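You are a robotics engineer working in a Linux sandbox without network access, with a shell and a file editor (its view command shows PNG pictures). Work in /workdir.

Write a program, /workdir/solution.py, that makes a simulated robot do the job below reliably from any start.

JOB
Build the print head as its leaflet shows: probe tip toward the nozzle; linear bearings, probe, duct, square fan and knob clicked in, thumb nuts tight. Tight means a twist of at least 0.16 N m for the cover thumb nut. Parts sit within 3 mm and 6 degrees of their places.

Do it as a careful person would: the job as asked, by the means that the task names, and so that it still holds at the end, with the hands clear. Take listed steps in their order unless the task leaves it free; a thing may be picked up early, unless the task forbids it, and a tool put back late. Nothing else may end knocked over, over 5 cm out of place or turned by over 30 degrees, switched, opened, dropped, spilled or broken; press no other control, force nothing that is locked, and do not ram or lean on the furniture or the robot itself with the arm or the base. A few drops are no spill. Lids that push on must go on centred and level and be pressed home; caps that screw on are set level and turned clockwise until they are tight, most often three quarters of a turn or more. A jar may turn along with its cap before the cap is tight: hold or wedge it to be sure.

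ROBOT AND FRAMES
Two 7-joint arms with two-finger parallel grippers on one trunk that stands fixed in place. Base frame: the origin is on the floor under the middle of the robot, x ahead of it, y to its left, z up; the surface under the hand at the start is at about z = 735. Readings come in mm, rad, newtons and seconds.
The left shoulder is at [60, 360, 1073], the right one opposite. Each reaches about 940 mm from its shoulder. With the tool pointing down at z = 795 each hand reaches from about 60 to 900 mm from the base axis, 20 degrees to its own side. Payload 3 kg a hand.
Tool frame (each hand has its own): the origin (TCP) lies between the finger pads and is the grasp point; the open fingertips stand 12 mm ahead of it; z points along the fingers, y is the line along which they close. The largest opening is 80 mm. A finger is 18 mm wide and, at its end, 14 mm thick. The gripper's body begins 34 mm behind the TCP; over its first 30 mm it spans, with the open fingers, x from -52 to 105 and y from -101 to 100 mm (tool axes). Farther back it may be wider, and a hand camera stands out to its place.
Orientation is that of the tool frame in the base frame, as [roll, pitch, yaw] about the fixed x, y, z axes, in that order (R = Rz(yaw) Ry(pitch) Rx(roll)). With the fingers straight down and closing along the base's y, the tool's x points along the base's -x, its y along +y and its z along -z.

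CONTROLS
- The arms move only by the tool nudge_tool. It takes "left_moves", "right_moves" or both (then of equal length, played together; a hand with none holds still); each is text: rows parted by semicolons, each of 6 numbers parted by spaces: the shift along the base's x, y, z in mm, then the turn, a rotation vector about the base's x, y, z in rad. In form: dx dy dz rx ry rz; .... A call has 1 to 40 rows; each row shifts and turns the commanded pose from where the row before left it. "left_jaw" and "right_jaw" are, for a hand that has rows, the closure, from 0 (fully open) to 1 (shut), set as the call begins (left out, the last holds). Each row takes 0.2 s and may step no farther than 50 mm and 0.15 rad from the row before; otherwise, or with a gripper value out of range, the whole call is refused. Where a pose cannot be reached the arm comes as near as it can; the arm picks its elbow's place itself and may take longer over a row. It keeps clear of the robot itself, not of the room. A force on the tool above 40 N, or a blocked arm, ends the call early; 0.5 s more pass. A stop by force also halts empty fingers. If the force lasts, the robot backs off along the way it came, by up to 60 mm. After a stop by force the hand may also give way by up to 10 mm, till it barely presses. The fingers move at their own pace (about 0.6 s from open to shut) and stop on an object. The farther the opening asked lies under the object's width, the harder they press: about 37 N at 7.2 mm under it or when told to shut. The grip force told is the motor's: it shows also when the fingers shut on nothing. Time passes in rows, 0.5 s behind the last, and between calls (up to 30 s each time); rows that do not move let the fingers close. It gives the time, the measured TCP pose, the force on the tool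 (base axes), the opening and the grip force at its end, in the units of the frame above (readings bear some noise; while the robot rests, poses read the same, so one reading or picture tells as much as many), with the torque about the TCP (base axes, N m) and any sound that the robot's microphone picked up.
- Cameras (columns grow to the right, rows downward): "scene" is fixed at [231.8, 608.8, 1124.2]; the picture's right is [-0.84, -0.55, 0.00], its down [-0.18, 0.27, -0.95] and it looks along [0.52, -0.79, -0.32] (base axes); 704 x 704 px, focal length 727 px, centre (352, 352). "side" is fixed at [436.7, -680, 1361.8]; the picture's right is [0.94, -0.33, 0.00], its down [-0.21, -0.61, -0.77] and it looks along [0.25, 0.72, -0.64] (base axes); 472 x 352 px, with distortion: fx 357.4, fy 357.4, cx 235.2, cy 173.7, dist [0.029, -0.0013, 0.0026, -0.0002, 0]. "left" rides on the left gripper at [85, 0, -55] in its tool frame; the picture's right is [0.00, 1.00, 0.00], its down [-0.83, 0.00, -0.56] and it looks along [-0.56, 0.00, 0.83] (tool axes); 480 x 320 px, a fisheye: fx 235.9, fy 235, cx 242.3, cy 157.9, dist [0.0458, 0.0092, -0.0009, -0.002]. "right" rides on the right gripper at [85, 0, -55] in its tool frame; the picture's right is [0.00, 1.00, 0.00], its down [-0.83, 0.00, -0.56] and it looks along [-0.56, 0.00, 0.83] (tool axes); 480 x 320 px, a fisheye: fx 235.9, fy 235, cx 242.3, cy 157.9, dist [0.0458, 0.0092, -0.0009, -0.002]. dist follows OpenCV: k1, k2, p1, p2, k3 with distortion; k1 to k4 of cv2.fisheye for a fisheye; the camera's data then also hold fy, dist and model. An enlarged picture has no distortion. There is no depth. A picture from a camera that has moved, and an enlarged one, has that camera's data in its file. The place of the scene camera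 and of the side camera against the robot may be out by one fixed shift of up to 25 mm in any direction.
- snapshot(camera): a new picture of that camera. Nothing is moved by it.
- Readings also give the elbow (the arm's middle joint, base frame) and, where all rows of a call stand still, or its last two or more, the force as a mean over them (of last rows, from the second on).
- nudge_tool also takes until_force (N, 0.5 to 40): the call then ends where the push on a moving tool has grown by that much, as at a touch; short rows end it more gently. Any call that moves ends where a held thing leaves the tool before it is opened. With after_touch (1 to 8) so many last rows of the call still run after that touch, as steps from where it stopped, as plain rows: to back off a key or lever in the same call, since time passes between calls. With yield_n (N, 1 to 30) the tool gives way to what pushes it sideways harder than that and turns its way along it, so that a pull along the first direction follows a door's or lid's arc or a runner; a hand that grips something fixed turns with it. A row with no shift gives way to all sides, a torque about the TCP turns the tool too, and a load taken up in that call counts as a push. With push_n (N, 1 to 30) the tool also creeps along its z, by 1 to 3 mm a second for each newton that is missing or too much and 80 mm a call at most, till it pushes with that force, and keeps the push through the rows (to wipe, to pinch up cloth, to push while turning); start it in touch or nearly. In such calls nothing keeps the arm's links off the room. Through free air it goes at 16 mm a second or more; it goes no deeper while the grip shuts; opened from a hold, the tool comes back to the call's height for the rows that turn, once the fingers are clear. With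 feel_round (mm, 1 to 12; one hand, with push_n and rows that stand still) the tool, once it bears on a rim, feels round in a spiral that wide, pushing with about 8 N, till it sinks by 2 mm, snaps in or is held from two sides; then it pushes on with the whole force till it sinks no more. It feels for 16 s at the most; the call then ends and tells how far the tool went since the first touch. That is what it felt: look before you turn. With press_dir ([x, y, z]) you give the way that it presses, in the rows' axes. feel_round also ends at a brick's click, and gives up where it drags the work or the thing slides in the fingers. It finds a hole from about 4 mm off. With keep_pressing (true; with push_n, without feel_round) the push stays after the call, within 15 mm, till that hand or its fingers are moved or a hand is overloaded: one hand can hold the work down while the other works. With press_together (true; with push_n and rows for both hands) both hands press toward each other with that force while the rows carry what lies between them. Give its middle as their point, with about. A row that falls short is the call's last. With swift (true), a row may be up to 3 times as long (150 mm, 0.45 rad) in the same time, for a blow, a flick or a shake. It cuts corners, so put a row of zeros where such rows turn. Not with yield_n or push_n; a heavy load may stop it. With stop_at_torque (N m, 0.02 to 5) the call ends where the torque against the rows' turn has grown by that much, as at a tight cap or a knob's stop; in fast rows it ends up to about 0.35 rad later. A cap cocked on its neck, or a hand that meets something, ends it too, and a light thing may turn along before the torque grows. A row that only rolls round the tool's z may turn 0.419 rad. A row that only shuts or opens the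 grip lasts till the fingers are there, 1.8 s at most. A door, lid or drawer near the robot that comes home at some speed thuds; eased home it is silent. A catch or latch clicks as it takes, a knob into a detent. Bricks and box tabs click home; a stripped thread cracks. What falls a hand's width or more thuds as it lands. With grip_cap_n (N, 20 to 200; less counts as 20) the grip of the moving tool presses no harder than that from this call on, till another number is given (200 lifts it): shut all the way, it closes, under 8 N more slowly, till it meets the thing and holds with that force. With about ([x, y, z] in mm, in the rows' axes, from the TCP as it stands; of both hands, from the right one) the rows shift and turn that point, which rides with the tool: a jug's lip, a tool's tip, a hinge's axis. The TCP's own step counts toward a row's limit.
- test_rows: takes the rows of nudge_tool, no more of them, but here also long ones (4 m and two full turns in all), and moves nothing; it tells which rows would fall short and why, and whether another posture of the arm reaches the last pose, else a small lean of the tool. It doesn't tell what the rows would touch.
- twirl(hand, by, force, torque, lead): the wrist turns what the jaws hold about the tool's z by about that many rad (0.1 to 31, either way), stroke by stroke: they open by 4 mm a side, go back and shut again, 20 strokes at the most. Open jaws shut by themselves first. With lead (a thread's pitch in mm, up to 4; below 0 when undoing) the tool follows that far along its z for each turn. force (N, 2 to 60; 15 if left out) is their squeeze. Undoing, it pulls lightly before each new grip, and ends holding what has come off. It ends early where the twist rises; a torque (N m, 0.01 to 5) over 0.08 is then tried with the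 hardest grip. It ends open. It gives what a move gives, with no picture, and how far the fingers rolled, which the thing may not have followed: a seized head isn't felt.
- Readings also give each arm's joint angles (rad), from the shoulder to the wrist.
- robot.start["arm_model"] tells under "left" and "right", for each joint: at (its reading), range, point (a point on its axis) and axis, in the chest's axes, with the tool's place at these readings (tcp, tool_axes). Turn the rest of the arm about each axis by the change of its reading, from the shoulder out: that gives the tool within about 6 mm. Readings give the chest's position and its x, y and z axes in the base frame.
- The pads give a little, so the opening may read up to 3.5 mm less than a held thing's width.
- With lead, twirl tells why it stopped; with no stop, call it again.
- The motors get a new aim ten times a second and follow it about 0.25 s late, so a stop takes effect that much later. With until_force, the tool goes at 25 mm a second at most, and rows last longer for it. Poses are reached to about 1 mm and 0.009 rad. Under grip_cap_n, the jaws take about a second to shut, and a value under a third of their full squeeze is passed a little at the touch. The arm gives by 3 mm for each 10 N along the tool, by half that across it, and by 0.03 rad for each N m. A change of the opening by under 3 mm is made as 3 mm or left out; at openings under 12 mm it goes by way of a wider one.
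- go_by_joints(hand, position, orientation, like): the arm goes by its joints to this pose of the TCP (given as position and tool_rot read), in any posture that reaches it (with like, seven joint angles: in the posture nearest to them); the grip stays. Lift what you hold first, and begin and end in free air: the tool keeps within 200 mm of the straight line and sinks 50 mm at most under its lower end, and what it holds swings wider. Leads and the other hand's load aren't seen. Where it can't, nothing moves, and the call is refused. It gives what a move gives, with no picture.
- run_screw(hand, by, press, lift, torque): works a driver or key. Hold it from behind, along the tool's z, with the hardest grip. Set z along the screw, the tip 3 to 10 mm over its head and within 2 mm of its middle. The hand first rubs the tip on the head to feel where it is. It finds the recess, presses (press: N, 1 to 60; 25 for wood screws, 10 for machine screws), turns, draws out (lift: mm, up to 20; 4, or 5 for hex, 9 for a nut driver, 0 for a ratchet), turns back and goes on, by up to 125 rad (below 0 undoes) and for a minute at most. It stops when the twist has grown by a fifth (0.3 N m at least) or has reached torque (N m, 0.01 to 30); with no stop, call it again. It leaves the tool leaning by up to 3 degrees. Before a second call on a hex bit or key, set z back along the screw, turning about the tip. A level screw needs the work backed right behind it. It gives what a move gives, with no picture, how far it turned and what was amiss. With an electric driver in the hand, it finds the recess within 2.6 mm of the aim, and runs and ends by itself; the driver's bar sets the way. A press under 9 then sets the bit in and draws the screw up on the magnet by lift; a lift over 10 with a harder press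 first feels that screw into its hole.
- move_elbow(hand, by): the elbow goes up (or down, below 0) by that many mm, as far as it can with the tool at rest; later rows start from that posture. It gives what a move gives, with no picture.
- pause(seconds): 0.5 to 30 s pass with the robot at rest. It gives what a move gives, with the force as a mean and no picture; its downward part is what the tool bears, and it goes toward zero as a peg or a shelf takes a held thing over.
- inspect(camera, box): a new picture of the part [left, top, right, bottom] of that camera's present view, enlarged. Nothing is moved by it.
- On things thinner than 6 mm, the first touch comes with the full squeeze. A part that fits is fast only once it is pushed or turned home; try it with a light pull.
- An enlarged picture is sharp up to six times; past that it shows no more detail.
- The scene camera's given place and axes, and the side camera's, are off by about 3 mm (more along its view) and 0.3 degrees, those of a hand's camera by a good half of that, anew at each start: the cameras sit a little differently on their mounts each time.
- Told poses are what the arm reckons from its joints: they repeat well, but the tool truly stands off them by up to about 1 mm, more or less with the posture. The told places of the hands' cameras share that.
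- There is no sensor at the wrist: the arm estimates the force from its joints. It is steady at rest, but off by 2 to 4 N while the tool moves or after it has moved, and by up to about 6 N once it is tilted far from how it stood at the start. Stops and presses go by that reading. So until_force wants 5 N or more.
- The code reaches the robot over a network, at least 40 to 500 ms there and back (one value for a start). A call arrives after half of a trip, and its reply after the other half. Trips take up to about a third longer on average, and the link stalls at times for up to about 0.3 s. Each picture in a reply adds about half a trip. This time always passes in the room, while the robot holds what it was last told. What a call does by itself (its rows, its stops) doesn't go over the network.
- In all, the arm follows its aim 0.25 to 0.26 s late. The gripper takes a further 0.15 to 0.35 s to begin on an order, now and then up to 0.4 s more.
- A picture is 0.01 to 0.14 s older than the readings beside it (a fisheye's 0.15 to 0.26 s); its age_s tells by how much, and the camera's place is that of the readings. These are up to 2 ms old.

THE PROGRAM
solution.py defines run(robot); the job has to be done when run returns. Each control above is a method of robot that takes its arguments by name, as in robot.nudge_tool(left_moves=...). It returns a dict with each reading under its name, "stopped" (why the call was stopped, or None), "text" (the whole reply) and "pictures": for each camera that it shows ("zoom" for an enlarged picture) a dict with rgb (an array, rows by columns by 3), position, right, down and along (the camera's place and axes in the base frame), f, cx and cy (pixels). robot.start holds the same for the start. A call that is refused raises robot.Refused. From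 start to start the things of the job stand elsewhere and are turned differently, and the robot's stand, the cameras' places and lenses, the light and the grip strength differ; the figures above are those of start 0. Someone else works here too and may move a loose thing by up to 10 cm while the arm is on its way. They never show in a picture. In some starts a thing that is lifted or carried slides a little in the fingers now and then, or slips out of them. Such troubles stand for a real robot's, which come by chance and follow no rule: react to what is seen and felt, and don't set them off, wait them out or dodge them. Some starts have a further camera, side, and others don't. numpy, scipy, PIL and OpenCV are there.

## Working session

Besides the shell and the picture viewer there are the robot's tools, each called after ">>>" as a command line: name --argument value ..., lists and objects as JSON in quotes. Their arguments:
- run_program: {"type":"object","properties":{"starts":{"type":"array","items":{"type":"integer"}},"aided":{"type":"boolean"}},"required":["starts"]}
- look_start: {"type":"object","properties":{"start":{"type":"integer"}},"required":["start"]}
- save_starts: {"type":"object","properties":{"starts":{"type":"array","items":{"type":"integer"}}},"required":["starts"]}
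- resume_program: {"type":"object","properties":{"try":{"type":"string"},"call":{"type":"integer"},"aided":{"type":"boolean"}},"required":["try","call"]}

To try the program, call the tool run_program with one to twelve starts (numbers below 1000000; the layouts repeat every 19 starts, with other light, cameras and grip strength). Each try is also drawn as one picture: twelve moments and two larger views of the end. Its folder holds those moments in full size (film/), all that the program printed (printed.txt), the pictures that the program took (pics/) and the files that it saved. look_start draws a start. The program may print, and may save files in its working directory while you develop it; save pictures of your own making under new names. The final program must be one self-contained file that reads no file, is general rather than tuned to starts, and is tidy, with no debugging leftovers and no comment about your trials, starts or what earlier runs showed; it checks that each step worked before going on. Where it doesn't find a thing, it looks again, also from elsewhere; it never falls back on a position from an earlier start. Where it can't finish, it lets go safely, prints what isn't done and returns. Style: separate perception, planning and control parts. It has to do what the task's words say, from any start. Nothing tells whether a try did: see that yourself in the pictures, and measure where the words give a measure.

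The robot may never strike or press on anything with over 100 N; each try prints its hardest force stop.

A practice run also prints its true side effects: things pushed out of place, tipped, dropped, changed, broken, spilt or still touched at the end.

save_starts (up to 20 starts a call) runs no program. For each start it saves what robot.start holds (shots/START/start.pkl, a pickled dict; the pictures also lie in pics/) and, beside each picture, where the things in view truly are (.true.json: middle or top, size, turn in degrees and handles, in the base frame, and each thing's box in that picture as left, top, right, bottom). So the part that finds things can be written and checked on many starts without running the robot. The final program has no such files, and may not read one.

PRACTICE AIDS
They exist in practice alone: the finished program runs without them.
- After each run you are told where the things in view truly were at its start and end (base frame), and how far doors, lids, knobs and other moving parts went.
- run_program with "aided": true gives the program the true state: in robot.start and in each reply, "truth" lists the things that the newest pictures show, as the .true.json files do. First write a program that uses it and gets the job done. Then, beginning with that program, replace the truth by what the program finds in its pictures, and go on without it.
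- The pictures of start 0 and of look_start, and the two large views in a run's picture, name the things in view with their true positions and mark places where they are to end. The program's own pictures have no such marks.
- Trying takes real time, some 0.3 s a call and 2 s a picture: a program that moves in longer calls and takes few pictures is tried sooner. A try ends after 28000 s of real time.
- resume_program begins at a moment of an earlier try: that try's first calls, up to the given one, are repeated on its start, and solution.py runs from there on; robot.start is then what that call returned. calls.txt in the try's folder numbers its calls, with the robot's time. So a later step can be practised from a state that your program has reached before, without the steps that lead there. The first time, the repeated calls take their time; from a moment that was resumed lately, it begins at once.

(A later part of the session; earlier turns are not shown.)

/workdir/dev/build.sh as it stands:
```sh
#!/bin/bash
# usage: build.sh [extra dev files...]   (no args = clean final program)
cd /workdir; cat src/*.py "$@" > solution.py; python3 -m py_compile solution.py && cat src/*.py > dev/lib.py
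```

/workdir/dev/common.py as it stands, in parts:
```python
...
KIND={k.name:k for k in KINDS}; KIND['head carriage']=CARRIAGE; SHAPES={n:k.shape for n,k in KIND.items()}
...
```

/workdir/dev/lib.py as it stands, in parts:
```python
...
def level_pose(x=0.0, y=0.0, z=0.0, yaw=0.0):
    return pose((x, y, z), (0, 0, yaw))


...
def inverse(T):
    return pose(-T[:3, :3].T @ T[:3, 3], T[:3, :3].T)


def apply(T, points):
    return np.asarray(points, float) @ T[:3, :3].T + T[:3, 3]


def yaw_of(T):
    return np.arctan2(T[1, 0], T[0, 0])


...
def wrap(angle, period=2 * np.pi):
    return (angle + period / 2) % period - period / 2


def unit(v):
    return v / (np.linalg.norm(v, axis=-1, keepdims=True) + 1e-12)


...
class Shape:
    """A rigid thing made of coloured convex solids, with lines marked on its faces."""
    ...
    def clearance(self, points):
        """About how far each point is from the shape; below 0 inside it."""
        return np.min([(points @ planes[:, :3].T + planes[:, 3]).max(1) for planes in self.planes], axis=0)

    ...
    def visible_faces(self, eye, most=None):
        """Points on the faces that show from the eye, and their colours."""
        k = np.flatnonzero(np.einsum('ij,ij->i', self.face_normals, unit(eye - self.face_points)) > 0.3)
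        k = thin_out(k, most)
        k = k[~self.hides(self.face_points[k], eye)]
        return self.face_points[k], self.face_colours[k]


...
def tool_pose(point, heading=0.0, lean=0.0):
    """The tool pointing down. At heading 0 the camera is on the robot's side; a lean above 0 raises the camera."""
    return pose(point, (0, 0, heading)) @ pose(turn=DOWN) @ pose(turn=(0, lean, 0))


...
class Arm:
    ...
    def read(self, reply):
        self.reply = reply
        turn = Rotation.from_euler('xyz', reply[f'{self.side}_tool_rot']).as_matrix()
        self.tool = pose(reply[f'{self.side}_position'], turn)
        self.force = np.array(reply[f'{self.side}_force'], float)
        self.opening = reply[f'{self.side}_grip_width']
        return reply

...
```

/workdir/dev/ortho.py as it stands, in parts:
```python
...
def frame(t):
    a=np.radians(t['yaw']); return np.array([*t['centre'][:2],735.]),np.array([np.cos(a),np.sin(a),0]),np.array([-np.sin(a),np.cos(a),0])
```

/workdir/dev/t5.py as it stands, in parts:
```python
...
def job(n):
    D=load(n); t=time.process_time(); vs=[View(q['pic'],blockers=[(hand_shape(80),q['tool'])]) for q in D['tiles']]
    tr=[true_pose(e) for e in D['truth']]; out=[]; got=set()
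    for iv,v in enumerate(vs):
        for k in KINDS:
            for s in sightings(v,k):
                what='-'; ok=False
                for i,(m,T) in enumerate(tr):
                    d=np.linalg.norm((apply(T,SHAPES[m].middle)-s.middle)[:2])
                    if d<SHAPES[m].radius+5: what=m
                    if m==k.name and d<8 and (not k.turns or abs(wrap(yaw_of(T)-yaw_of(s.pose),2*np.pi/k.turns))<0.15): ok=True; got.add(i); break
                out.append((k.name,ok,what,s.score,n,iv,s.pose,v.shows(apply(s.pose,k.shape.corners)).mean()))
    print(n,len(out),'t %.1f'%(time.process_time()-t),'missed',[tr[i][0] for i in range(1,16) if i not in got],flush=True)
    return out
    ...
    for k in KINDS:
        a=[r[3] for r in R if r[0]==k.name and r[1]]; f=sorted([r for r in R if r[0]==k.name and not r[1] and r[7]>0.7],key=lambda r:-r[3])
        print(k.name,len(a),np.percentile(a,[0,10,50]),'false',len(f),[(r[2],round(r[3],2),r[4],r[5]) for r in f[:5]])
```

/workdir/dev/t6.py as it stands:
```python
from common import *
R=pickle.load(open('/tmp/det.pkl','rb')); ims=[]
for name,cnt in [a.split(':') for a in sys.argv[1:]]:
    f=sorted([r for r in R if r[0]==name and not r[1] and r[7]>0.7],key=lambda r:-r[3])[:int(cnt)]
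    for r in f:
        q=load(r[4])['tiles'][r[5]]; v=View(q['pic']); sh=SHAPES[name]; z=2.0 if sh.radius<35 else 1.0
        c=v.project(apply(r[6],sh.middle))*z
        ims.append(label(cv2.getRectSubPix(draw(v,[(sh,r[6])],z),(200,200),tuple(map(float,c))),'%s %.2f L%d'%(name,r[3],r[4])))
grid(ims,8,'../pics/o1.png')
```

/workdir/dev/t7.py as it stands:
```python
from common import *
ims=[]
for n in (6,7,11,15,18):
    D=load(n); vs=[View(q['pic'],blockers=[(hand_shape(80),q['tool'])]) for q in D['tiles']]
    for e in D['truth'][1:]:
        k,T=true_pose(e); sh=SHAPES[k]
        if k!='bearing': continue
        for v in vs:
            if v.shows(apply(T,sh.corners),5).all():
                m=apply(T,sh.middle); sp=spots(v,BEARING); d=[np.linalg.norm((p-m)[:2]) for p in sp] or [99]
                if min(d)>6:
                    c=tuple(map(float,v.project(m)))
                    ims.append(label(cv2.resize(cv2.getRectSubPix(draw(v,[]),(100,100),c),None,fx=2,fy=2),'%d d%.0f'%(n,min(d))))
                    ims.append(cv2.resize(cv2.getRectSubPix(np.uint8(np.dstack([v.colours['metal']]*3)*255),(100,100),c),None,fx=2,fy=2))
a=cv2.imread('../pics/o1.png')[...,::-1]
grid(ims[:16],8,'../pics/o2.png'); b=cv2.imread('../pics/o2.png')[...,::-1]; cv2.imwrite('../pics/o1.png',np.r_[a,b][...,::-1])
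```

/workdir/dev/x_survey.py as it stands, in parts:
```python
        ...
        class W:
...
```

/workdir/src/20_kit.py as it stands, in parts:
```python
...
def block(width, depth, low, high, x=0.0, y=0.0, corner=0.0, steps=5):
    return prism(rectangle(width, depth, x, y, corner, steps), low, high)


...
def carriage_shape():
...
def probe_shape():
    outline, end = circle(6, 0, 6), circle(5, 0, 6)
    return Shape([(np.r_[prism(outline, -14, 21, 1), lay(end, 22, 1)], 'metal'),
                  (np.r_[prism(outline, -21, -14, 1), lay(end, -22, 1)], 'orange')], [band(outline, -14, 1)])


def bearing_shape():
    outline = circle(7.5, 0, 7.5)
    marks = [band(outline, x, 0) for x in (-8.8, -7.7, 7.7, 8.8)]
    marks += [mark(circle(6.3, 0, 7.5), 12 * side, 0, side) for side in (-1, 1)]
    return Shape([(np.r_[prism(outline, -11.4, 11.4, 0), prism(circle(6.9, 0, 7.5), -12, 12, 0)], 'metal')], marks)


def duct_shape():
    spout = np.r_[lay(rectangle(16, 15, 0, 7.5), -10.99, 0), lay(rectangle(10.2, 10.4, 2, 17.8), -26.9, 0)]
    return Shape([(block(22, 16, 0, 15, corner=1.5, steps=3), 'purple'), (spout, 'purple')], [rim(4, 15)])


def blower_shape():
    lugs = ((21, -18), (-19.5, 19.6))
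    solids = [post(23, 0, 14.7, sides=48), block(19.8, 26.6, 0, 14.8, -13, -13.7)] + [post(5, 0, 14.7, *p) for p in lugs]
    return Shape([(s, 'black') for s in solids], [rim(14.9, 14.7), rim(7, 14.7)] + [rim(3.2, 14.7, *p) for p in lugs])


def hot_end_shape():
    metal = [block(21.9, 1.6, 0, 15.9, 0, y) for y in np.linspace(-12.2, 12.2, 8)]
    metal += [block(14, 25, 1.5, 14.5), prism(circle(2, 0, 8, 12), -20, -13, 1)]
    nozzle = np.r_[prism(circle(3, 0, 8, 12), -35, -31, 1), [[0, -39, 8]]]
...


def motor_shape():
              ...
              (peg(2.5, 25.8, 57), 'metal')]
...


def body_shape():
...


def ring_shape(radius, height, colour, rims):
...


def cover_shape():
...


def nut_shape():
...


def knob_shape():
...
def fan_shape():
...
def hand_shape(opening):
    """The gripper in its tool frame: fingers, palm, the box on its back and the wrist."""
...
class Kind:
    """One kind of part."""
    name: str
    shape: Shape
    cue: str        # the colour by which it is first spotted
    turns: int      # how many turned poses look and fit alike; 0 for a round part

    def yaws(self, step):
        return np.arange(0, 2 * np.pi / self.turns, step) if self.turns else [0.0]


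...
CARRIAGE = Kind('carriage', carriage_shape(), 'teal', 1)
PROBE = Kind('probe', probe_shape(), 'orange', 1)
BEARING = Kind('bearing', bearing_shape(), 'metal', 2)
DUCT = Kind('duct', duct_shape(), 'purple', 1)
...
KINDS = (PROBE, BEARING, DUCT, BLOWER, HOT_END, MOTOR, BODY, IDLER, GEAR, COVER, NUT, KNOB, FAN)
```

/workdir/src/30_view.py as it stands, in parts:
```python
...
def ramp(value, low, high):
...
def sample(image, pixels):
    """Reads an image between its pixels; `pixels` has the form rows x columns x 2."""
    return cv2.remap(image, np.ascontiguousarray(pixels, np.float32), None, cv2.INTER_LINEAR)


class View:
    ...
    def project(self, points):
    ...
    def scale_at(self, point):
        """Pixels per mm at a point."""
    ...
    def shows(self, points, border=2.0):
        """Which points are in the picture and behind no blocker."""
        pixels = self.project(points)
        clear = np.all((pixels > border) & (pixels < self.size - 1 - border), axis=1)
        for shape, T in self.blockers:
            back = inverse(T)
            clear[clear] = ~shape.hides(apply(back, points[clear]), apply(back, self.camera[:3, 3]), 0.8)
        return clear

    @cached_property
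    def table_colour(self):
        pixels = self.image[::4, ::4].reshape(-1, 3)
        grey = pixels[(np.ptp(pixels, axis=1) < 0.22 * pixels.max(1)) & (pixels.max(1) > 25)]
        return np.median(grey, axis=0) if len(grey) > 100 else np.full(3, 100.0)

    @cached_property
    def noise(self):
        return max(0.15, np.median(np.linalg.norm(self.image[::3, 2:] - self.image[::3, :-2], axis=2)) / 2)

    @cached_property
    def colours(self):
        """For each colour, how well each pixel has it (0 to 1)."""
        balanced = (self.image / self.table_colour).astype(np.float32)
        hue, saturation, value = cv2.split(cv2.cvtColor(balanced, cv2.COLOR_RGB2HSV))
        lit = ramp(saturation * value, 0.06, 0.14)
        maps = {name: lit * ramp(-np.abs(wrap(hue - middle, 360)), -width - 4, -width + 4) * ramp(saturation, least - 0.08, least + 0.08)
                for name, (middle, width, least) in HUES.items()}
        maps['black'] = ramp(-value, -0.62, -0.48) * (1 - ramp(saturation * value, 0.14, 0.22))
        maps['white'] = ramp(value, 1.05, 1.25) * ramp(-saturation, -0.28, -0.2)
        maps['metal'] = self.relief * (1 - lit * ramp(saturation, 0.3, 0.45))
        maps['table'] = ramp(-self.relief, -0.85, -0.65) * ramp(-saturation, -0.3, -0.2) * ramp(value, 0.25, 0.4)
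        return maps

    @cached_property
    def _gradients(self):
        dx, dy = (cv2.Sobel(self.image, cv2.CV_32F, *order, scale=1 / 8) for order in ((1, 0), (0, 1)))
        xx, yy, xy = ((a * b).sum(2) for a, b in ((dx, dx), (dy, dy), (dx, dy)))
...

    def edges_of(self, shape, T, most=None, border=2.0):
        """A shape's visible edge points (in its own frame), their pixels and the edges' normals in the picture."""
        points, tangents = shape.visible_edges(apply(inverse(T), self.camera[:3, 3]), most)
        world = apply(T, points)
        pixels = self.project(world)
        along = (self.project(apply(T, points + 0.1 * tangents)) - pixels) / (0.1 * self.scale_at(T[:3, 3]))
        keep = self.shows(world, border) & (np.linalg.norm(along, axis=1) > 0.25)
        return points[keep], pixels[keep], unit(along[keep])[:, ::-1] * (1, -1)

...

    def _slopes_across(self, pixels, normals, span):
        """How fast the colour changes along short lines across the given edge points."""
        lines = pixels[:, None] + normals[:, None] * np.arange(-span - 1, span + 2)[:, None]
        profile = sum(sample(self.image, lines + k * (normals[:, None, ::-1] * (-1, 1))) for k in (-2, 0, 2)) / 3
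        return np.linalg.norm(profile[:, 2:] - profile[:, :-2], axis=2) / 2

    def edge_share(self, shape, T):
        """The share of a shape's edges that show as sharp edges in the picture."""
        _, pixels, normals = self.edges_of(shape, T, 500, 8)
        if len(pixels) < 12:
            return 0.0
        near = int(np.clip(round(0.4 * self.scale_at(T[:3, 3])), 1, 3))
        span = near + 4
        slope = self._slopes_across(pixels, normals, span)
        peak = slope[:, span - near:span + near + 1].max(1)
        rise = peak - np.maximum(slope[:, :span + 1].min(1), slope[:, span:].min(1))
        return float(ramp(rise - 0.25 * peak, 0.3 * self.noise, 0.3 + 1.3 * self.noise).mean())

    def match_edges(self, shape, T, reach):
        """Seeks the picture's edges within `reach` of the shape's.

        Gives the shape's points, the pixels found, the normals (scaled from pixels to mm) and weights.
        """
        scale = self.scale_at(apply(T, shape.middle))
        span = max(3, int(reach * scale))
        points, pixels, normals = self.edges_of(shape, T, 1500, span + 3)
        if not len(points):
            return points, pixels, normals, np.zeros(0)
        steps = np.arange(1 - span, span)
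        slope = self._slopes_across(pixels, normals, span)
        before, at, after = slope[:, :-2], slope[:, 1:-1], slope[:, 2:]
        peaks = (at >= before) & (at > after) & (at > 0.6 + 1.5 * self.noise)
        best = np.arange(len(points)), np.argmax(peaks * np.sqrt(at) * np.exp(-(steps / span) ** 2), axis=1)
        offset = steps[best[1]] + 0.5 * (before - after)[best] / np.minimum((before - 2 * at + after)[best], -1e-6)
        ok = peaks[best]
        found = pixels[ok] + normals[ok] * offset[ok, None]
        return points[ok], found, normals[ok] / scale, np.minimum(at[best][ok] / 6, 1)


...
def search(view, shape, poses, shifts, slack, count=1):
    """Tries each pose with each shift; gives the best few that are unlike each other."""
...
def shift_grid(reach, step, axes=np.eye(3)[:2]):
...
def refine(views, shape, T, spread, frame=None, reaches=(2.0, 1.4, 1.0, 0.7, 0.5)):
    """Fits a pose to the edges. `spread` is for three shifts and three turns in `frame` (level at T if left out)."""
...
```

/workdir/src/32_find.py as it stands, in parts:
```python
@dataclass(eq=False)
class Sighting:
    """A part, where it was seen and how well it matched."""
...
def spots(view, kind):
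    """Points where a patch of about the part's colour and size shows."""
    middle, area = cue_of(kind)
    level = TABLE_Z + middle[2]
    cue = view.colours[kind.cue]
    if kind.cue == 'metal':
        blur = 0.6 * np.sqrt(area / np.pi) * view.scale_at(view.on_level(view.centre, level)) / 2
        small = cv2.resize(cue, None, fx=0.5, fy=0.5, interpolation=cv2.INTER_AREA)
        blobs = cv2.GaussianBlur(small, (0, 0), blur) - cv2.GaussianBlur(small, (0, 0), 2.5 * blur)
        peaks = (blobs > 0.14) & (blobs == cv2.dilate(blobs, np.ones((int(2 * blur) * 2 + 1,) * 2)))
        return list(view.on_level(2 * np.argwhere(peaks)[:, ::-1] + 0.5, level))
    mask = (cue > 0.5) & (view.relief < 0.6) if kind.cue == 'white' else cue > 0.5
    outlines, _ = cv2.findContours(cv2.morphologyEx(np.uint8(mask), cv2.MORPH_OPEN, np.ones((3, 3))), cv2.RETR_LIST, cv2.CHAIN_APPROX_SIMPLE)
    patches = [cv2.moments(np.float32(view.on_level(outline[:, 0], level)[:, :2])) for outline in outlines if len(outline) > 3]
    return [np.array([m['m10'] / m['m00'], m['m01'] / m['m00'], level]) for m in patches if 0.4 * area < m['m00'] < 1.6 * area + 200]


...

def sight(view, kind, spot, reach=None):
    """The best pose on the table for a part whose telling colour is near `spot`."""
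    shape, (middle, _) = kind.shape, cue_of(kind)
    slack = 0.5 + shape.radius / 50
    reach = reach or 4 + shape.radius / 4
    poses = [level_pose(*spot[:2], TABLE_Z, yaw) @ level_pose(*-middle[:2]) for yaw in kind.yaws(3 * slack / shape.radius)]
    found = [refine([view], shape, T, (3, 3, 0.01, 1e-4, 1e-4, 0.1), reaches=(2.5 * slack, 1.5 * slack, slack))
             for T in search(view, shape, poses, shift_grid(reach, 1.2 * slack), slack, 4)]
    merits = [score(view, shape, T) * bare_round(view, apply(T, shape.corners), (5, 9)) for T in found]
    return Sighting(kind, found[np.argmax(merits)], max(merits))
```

View /workdir/pics/o1.png

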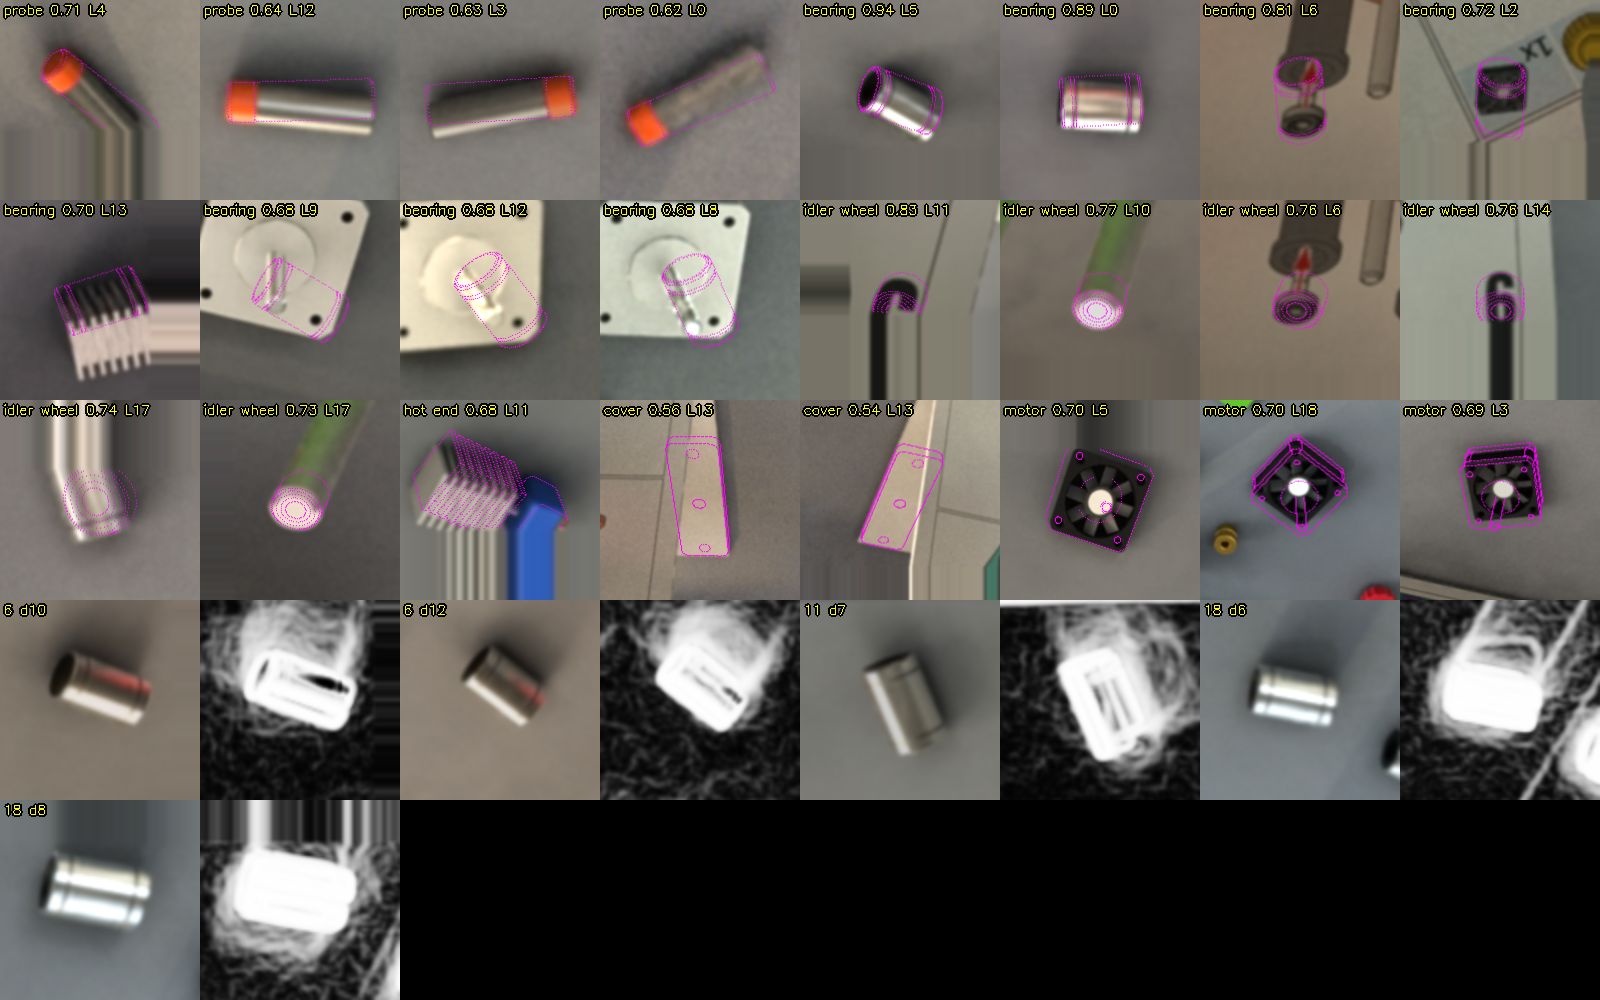

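```bash
cd /workdir; python3 - <<'EOF'
s=open('src/30_view.py').read()
old=s[s.index("    @cached_property\n    def _gradients"):s.index("    def edges_of(")]
new='''    @cached_property
    def _edges(self):
        """Each pixel's edge direction as a doubled angle, scaled to 0..1 by how sharp the edge is."""
        dx, dy = (cv2.Sobel(self.image, cv2.CV_32F, *order, scale=1 / 8) for order in ((1, 0), (0, 1)))
        xx, yy, xy = ((a * b).sum(2) for a, b in ((dx, dx), (dy, dy), (dx, dy)))
        ridge = cv2.morphologyEx(np.sqrt(xx + yy), cv2.MORPH_TOPHAT, cv2.getStructuringElement(cv2.MORPH_ELLIPSE, (7, 7)))
        tensor = cv2.GaussianBlur(np.dstack([xx - yy, 2 * xy, xx + yy + 1e-6]), (0, 0), 0.7)
        return tensor[..., :2] / tensor[..., 2:] * ramp(ridge, 0.8 * self.noise, 1.5 + 2.5 * self.noise)[..., None]

    @cached_property
    def relief(self):
        return np.linalg.norm(self._edges, axis=2)

    def edge_field(self, blur):
        blur = round(max(blur, 0.7), 1)
        if blur not in self._fields:
            self._fields[blur] = cv2.GaussianBlur(self._edges, (0, 0), blur) * max(1.0, blur / 1.5)
        return self._fields[blur]

'''
s=s.replace(old,new)
old=s[s.index("    def _slopes_across"):s.index("    def match_edges(")]
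new='''    def _slopes_across(self, pixels, normals, span):
        """How sharply the colour changes along short lines across edge points; soft shading is left out."""
        lines = pixels[:, None] + normals[:, None] * np.arange(-span - 5, span + 6)[:, None]
        profile = sum(sample(self.image, lines + k * (normals[:, None, ::-1] * (-1, 1))) for k in (-2, 0, 2)) / 3
        slope = np.linalg.norm(profile[:, 2:] - profile[:, :-2], axis=2) / 2
        return cv2.morphologyEx(slope, cv2.MORPH_TOPHAT, np.ones((1, 9)))[:, 4:-4]

    def edge_share(self, shape, T):
        """The share of a shape's edges that show as sharp edges in the picture."""
        _, pixels, normals = self.edges_of(shape, T, 500, 8)
        if len(pixels) < 12:
            return 0.0
        near = int(np.clip(round(0.3 * self.scale_at(T[:3, 3])), 1, 3))
        return float(ramp(self._slopes_across(pixels, normals, near).max(1), 0.6 * self.noise, 0.6 + 1.6 * self.noise).mean())

'''
s=s.replace(old,new)
s=s.replace("(at > 0.6 + 1.5 * self.noise)","(at > 0.4 + self.noise)")
s=s.replace("None, cv2.INTER_LINEAR)","None, cv2.INTER_LINEAR, borderMode=cv2.BORDER_REPLICATE)")
s=s.replace("ramp(-self.relief, -0.85, -0.65) *","ramp(-self.relief, -0.8, -0.4) *")
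open('src/30_view.py','w').write(s)
s=open('src/32_find.py').read()
s=s.replace("blobs > 0.14)","blobs > 0.09)")
open('src/32_find.py','w').write(s)
s=open('dev/t5.py').read()
s=s.replace("ok=True; got","ok=1e-9+abs(wrap(yaw_of(T)-yaw_of(s.pose),2*np.pi/k.turns) if k.turns else 0); got").replace("np.percentile(a,[0,10,50]),","np.percentile(a,[0,10,50]),'yaw',np.degrees(np.percentile([r[1] for r in R if r[0]==k.name and r[1]],[50,90,100])),").replace("r[7]>0.7","r[7]>0.95").replace("f[:5]","f[:4]")
open('dev/t5.py','w').write(s)
EOF
dev/build.sh dev/x_survey.py; cd dev; time python3 t5.py | grep -v 'missed \[\]'
```

```text
0 433 t 17.7 missed ['probe']
6 428 t 18.8 missed ['bearing']
7 236 t 11.7 missed ['bearing']
15 314 t 16.8 missed ['bearing']
probe 34 [0.45 0.65 0.79] yaw [1.75 6.13 6.99] false 85 [('probe', 0.74, 0, 9), ('probe', 0.71, 12, 9), ('extruder body', 0.47, 5, 1), ('extruder body', 0.39, 7, 5)]
bearing 61 [0.   0.88 0.93] yaw [2.82 5.58 8.14] false 1080 [('bearing', 0.95, 5, 10), ('bearing', 0.92, 16, 10), ('bearing', 0.9, 6, 3), ('hot end', 0.87, 15, 6)]
duct 44 [0.74 0.84 0.91] yaw [0.46 1.99 3.04] false 0 []
blower 47 [0.64 0.76 0.82] yaw [0.31 0.68 2.9 ] false 48 [('square fan', 0.49, 9, 10), ('square fan', 0.43, 9, 7), ('square fan', 0.43, 13, 2), ('square fan', 0.43, 8, 9)]
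hot end 44 [0.77 0.83 0.9 ] yaw [0.43 2.64 8.25] false 1 [('-', 0.19, 6, 11)]
motor 44 [0.69 0.73 0.92] yaw [0.44 0.83 4.6 ] false 298 [('square fan', 0.78, 6, 7), ('square fan', 0.72, 5, 11), ('square fan', 0.7, 14, 2), ('square fan', 0.69, 3, 6)]
extruder body 40 [0.43 0.72 0.85] yaw [0.3  0.53 0.79] false 0 []
idler wheel 52 [0.   0.85 0.91] yaw [0. 0. 0.] false 1857 [('bearing', 0.74, 0, 2), ('bearing', 0.74, 0, 2), ('-', 0.73, 6, 11), ('-', 0.7, 6, 5)]
drive gear 47 [0.   0.9  0.92] yaw [0. 0. 0.] false 17 [('-', 0.47, 5, 0), ('-', 0.45, 18, 5), ('-', 0.38, 13, 0), ('-', 0.32, 18, 0)]
cover 39 [0.36 0.6  0.9 ] yaw [0.24 0.51 2.36] false 50 [('-', 0.57, 13, 11), ('-', 0.56, 18, 11), ('-', 0.54, 13, 6), ('-', 0.49, 17, 11)]
thumb nut 89 [0.63 0.68 0.78] yaw [0. 0. 0.] false 3 [('-', 0.17, 13, 0), ('-', 0.15, 0, 0), ('-', 0.1, 11, 0)]
knob 42 [0.75 0.81 0.89] yaw [0. 0. 0.] false 43 [('-', 0.46, 13, 5), ('drive gear', 0.42, 17, 4), ('-', 0.42, 6, 5), ('-', 0.4, 18, 5)]
square fan 48 [0.68 0.76 0.81] yaw [0.24 0.53 0.68] false 63 [('blower', 0.42, 16, 10), ('blower', 0.39, 9, 10), ('blower', 0.39, 0, 8), ('blower', 0.38, 18, 11)]
real	2m37.857s
user	4m55.861s
sys	0m3.602s
```

```bash
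cd /workdir; python3 - <<'EOF'
s=open('src/20_kit.py').read()
s=s.replace("""0 for a round part
""","""0 for a round part
    axis: tuple = None      # for a part that lies like a rod
""").replace("'orange', 1)\nBEARING","'orange', 1, axis=(0, 1, 0))\nBEARING").replace("bearing_shape(), 'metal', 2)","bearing_shape(), 'metal', 2, axis=(1, 0, 0))")
open('src/20_kit.py','w').write(s)
s=open('src/32_find.py').read()
s=s.replace('''def sight(view''','''def along_streaks(views, kind, T):
    """Turns a lying rod until it runs along the streaks of light on it."""
    turns = np.linspace(-0.3, 0.3, 61)
    votes = np.exp(-turns ** 2) * 1e-3
    for view in views:
        points = apply(T, kind.shape.visible_faces(apply(inverse(T), view.camera[:3, 3]))[0])
        points = points[view.shows(points)]
        if len(points):
            pixels = view.project(points)
            seen = sample(view.edge_field(1.5), pixels[None])[0] @ (1, 1j)
            for k, turn in enumerate(turns):
                way = unit(view.project(points + (T @ level_pose(yaw=turn))[:3, :3] @ kind.axis) - pixels) @ (1, 1j)
                votes[k] += np.abs(seen) @ np.exp(-(np.angle(-seen / way ** 2) / 0.15) ** 2)
    return T @ level_pose(yaw=turns[votes.argmax()])


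def fit_lying(views, kind, T, slack, height_spread=0.01):
    """Fits the pose of a part that lies level."""
    reaches = (2.5 * slack, 1.5 * slack, slack)
    T = refine(views, kind.shape, T, (3, 3, height_spread, 1e-4, 1e-4, 0.1 if kind.turns else 1e-4), reaches=reaches)
    if kind.axis:
        T = refine(views, kind.shape, along_streaks(views, kind, T), (3, 3, height_spread, 1e-4, 1e-4, 1e-4), reaches=reaches)
    return T


def sight(view''')
old=s[s.index("    found = [refine("):s.index("    merits =")]
s=s.replace(old,"    found = [fit_lying([view], kind, T, slack) for T in search(view, shape, poses, shift_grid(reach, 1.2 * slack), slack, 3)]\n")
open('src/32_find.py','w').write(s)
s=open('dev/t5.py').read()
s=s.replace("in KINDS","in KS").replace("def job","KS=[KIND[a] for a in sys.argv[1:]] or KINDS\ndef job").replace("if i not in got]","if i not in got and KIND[tr[i][0]] in KS]")
open('dev/t5.py','w').write(s)
EOF
dev/build.sh dev/x_survey.py; cd dev; time python3 t5.py bearing probe | grep -v 'missed \[\]'; python3 t6.py probe:2 bearing:6; sed -i 's/(6,7,11,15,18)/(6,7,15)/; s/if min(d)>6:/if not [s for s in sightings(v,BEARING) if np.linalg.norm(s.middle-m)<8]:/' t7.py; python3 t7.py
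```

```text
6 141 t 11.5 missed ['bearing']
7 71 t 6.2 missed ['bearing']
15 95 t 7.8 missed ['bearing']
bearing 62 [0.   0.87 0.92] yaw [0.83 2.3  4.79] false 1080 [('bearing', 0.83, 13, 9), ('hot end', 0.8, 11, 7), ('hot end', 0.74, 5, 7), ('-', 0.73, 6, 11)]
probe 38 [0.45 0.56 0.71] yaw [0.55 1.59 2.02] false 83 [('extruder body', 0.47, 5, 1), ('extruder body', 0.47, 6, 3), ('extruder body', 0.46, 8, 4), ('extruder body', 0.46, 12, 4)]
real	1m26.258s
user	2m45.480s
sys	0m1.275s
```

View /workdir/pics/o1.png

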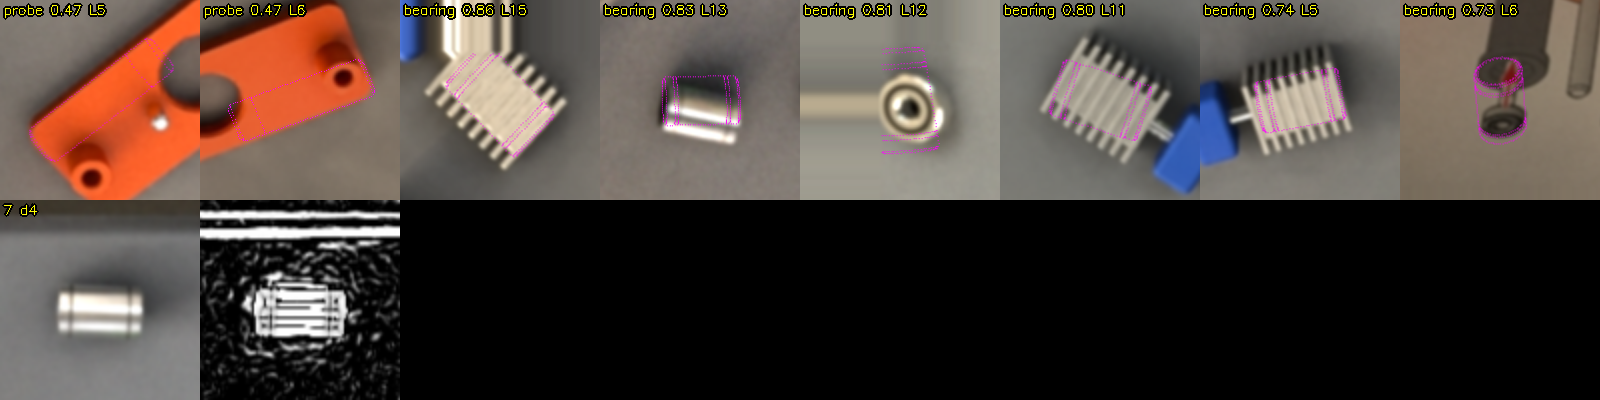

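```bash
cd /workdir
python3 - <<'EOF'
s=open('src/20_kit.py').read()
i=s.index("@dataclass(eq=False)\nclass Kind")
s=s[:i]+'''@dataclass(frozen=True)
class Grip:
    """A way to hold a part, in the part's frame."""
    x: float
    y: float
    closing: float      # the direction along which the fingers close
    width: float
    tips: float         # the fingertips' height over the part's base
    cost: float = 0.0


@dataclass(eq=False)
class Kind:
    """One kind of part."""
    name: str
    shape: Shape
    cue: str            # the colour by which it is first spotted
    turns: int          # how many turned poses look and fit alike; 0 for a round part
    grips: list
    axis: tuple = None  # for a part that lies like a rod

    def yaws(self, step):
        return np.arange(0, 2 * np.pi / self.turns, step) if self.turns else [0.0]

    @property
    def twins(self):
        """The turns that change nothing."""
        return [level_pose(yaw=yaw) for yaw in np.linspace(0, 2 * np.pi, self.turns or 36, endpoint=False)]


@dataclass(eq=False)
class Seat:
    """Where a part belongs, in the carriage's frame."""
    kind: Kind
    place: tuple
    entry: float        # how far over its seat the part is clear of what it goes on or in
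    fixing: str = 'rests'

    @property
    def pose(self):
        return pose(self.place)


TABLE_Z = 735.0
ALONG_X, ALONG_Y = 0.0, np.pi / 2
HAND_CAMERA = Shape([(block(40, 32, -88, -48, 91), 'black')], spacing=20)

CARRIAGE = Kind('carriage', carriage_shape(), 'teal', 1, [Grip(-16, -20, ALONG_X, 28.4, 12)])
PROBE = Kind('probe', probe_shape(), 'orange', 1, [Grip(0, -19, ALONG_X, 12, 1.5), Grip(0, 0, ALONG_Y, 44, 1.5, 1)], (0, 1, 0))
BEARING = Kind('bearing', bearing_shape(), 'metal', 2, [Grip(0, 0, ALONG_X, 24, 7), Grip(0, 0, ALONG_Y, 15, 1.5, 1)], (1, 0, 0))
DUCT = Kind('duct', duct_shape(), 'purple', 1, [Grip(0, 0, ALONG_Y, 16, 5)])
BLOWER = Kind('blower', blower_shape(), 'black', 1, [Grip(-4, -2, ALONG_Y, 50, 9)])
HOT_END = Kind('hot end', hot_end_shape(), 'blue', 1, [Grip(0, 0, ALONG_X, 22, 6.5)])
MOTOR = Kind('motor', motor_shape(), 'metal', 4, [Grip(0, 0, ALONG_Y, 5, 39), Grip(0, 0, ALONG_X, 42, 14, 1)])
BODY = Kind('extruder body', body_shape(), 'orange', 1, [Grip(24, 0, ALONG_Y, 38, 1)])
IDLER = Kind('idler wheel', ring_shape(8, 10, 'metal', (6.15, 4.7, 3.25)), 'metal', 0, [Grip(0, 0, ALONG_Y, 16, 1.5)])
GEAR = Kind('drive gear', ring_shape(6.95, 14, 'yellow', (3.3,)), 'yellow', 0, [Grip(0, 0, ALONG_Y, 14, 6)])
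COVER = Kind('cover', cover_shape(), 'white', 2, [Grip(-8, 0, ALONG_Y, 32, 1)])
NUT = Kind('thumb nut', nut_shape(), 'red', 0, [Grip(0, 0, ALONG_Y, 22, 2.5)])
KNOB = Kind('knob', knob_shape(), 'yellow', 0, [Grip(0, 0, ALONG_Y, 24, 1)])
FAN = Kind('square fan', fan_shape(), 'black', 4, [Grip(0, 0, ALONG_X, 41, 1.5)])
KINDS = (PROBE, BEARING, DUCT, BLOWER, HOT_END, MOTOR, BODY, IDLER, GEAR, COVER, NUT, KNOB, FAN)

# The leaflet's steps, in its order.
SEATS = (Seat(PROBE, (-51, -36, 13.9), 8, 'clicks'),
         Seat(BEARING, (-38, 63, 5.9), 6, 'clicks'),
         Seat(BEARING, (22, 63, 5.9), 6, 'clicks'),
         Seat(DUCT, (21, -66, 5.9), 8.3, 'clicks'),
         Seat(BLOWER, (34, -30, 5.9), 11.5),
         Seat(HOT_END, (-16, -20, 28), 5),
         Seat(MOTOR, (-8, 22, 5.9), 9),
         Seat(BODY, (-8, 22, 29.9), 34),
         Seat(IDLER, (-25, 22, 36.4), 10.5),
         Seat(GEAR, (-8, 22, 31.8), 31),
         Seat(COVER, (-8, 22, 47.5), 16.5),
         Seat(NUT, (-50, 22, 54.5), 9.5, 'screws'),
         Seat(NUT, (34, 22, 54.5), 9.5, 'screws'),
         Seat(KNOB, (-8, 22, 56), 7, 'clicks'),
         Seat(FAN, (-16, -20, 46.5), 5, 'clicks'))


'''
open('src/20_kit.py','w').write(s)
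EOF
cat > src/42_plan.py <<'EOF'
@lru_cache(maxsize=None)
def outer_points(shape):
    """Points all over a shape's top and sides, for collision checks."""
    points = np.r_[shape.corners, shape.edge_points, shape.face_points[shape.face_normals[:, 2] > -0.5]]
    points = points[np.argsort(-points[:, 2], kind='stable')]
    return points[np.unique(np.round(points / (2, 2, 5)), axis=0, return_index=True)[1]]


def hand_clearance(tool, opening, points, enough=20.0):
    """How far the hand stays from the points, up to `enough`."""
    local = apply(inverse(tool), points)
    gaps = [enough]
    for shape in (hand_shape(round(opening)), HAND_CAMERA):
        near = local[np.all((local > shape.low - enough) & (local < shape.high + enough), axis=1)]
        if len(near):
            gaps.append(shape.clearance(near).min())
    return min(gaps)


@dataclass(frozen=True)
class Hold:
    """A grip, with the side that the camera is on and the hand's lean."""
    grip: Grip
    flipped: bool
    lean: float

    @cached_property
    def tool(self):
        """The tool's pose in the part's frame."""
        dip = max(12 * np.cos(self.lean) + 6 * abs(np.sin(self.lean)), 9 * np.cos(self.lean) + 9 * abs(np.sin(self.lean)))
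        heading = self.grip.closing - np.pi / 2 + np.pi * self.flipped
        return tool_pose((self.grip.x, self.grip.y, self.grip.tips + dip), heading, self.lean)


EOF
dev/build.sh dev/x_survey.py; cd dev; cat > t8.py <<'EOF'
from common import *
pts=outer_points(CARRIAGE.shape)
for seat in SEATS:
    k=seat.kind
    for g in k.grips:
        print(k.name,g,len(pts))
        for fl in (0,1):
            print('    ',fl,[round(max(hand_clearance(seat.pose@W@Hold(g,fl,l).tool,g.width+5,pts) for W in k.twins),1).__float__() for l in (-0.45,-0.3,-0.15,0,0.15,0.3,0.45)])
        if not k.turns: print('    ',[round(hand_clearance(seat.pose@W@Hold(g,0,0).tool,g.width+5,pts),1).__float__() for W in k.twins[:18]])
    pts=np.r_[pts,apply(seat.pose,outer_points(k.shape))]
EOF
time python3 t8.py
```

```text
probe Grip(x=0, y=-19, closing=0.0, width=12, tips=1.5, cost=0.0) 4010
     0 [-2.6, -0.1, 0.9, 1.4, 0.3, -0.4, -0.5]
     1 [-0.5, -0.4, 0.3, 1.4, 2.2, -0.1, -2.6]
probe Grip(x=0, y=0, closing=1.5707963267948966, width=44, tips=1.5, cost=1) 4010
     0 [2.1, 0.1, -1.4, -2.5, -1.8, -0.5, -0.9]
     1 [-0.9, -0.5, -1.8, -2.5, -1.4, 0.1, 2.1]
bearing Grip(x=0, y=0, closing=0.0, width=24, tips=7, cost=0.0) 4342
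     0 [1.3, 1.2, 1.2, 1.0, 1.1, 1.2, 1.3]
     1 [1.3, 1.2, 1.2, 1.0, 1.1, 1.2, 1.3]
bearing Grip(x=0, y=0, closing=1.5707963267948966, width=15, tips=1.5, cost=1) 4342
     0 [-1.3, -1.9, -3.8, -10.5, -3.8, -1.9, -1.3]
     1 [-1.3, -1.9, -3.8, -10.5, -3.8, -1.9, -1.3]
bearing Grip(x=0, y=0, closing=0.0, width=24, tips=7, cost=0.0) 4648
     0 [1.3, 1.2, 1.2, 1.0, 1.1, 1.2, 1.3]
     1 [1.3, 1.2, 1.2, 1.0, 1.1, 1.2, 1.3]
bearing Grip(x=0, y=0, closing=1.5707963267948966, width=15, tips=1.5, cost=1) 4648
     0 [-3.4, -2.0, -3.7, -10.5, -3.7, -2.0, -3.4]
     1 [-3.4, -2.0, -3.7, -10.5, -3.7, -2.0, -3.4]
duct Grip(x=0, y=0, closing=1.5707963267948966, width=16, tips=5, cost=0.0) 4954
     0 [-3.5, 0.5, -1.7, -7.0, -8.0, -8.4, -8.1]
     1 [-8.1, -8.4, -8.0, -7.0, -1.7, 0.5, -3.5]
blower Grip(x=-4, y=-2, closing=1.5707963267948966, width=50, tips=9, cost=0.0) 5252
     0 [-5.0, -5.3, -5.6, -6.0, -5.6, -5.5, -5.1]
     1 [-5.1, -5.5, -5.6, -6.0, -5.6, -5.3, -5.0]
hot end Grip(x=0, y=0, closing=0.0, width=22, tips=6.5, cost=0.0) 6049
     0 [1.4, 1.4, 1.6, 1.5, 1.6, 1.4, 1.4]
     1 [1.4, 1.4, 1.6, 1.5, 1.6, 1.4, 1.4]
motor Grip(x=0, y=0, closing=1.5707963267948966, width=5, tips=39, cost=0.0) 6672
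     0 [16.5, 16.8, 15.9, 14.3, 15.9, 16.8, 16.5]
     1 [16.5, 16.8, 15.9, 14.3, 15.9, 16.8, 16.5]
motor Grip(x=0, y=0, closing=0.0, width=42, tips=14, cost=1) 6672
     0 [-3.7, -5.7, -7.0, -7.0, -7.0, -5.7, -3.7]
     1 [-3.7, -5.7, -7.0, -7.0, -7.0, -5.7, -3.7]
extruder body Grip(x=24, y=0, closing=1.5707963267948966, width=38, tips=1, cost=0.0) 7473
     0 [1.7, 2.1, 2.0, 1.1, 2.4, 2.5, 2.1]
     1 [2.1, 2.5, 2.4, 1.1, 2.0, 2.1, -2.1]
idler wheel Grip(x=0, y=0, closing=1.5707963267948966, width=16, tips=1.5, cost=0.0) 8566
     0 [1.5, 1.4, 1.5, 1.5, 1.5, 1.4, 1.5]
     1 [1.5, 1.4, 1.5, 1.5, 1.5, 1.4, 1.5]
     [-1.8, -0.3, 1.5, 1.5, 1.5, -0.5, -2.8, -5.2, -7.4, -6.8, -7.4, -5.2, -2.8, -0.5, -0.1, -1.5, -0.9, -1.0]
drive gear Grip(x=0, y=0, closing=1.5707963267948966, width=14, tips=6, cost=0.0) 8706
     0 [1.3, 1.2, 1.1, 0.7, 1.1, 1.2, 1.3]
     1 [1.3, 1.2, 1.1, 0.7, 1.1, 1.2, 1.3]
     [-0.8, 0.1, 0.2, -1.5, -3.7, -5.7, -7.1, -7.1, -7.3, -7.3, -7.2, -7.1, -7.1, -5.7, -3.7, -1.5, 0.3, 0.7]
cover Grip(x=-8, y=0, closing=1.5707963267948966, width=32, tips=1, cost=0.0) 8823
     0 [4.6, 4.3, 4.4, 4.6, 4.4, 4.3, 4.6]
     1 [4.6, 4.3, 4.4, 4.6, 4.4, 4.3, 4.6]
thumb nut Grip(x=0, y=0, closing=1.5707963267948966, width=22, tips=2.5, cost=0.0) 9599
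     0 [2.5, 2.5, 2.6, 2.5, 2.6, 2.5, 2.5]
     1 [2.5, 2.5, 2.6, 2.5, 2.6, 2.5, 2.5]
     [2.5, 2.5, 2.5, 2.5, 2.5, 2.5, 2.5, 2.5, 2.5, 2.5, 2.5, 2.5, 2.5, 2.5, 2.5, 2.5, 2.5, 2.5]
thumb nut Grip(x=0, y=0, closing=1.5707963267948966, width=22, tips=2.5, cost=0.0) 9859
     0 [2.5, 2.5, 2.6, 2.5, 2.6, 2.5, 2.5]
     1 [2.5, 2.5, 2.6, 2.5, 2.6, 2.5, 2.5]
     [2.5, 2.5, 2.5, 2.5, 2.5, 2.5, 2.5, 2.5, 2.5, 2.5, 2.5, 2.5, 2.5, 2.5, 2.5, 2.5, 2.5, 2.5]
knob Grip(x=0, y=0, closing=1.5707963267948966, width=24, tips=1, cost=0.0) 10119
     0 [2.5, 2.5, 2.5, 2.5, 2.5, 2.5, 2.5]
     1 [2.5, 2.5, 2.5, 2.5, 2.5, 2.5, 2.5]
     [2.5, 2.5, 2.5, 2.5, 2.5, 2.5, 2.2, 0.4, 1.0, 1.6, 1.0, 0.4, 2.3, 2.5, 2.5, 2.5, 2.5, 2.5]
square fan Grip(x=0, y=0, closing=0.0, width=41, tips=1.5, cost=0.0) 10328
     0 [5.9, 5.9, 5.9, 5.9, 5.9, 5.9, 5.9]
     1 [5.9, 5.9, 5.9, 5.9, 5.9, 5.9, 5.9]
real	0m5.920s
user	0m5.810s
sys	0m0.072s
```

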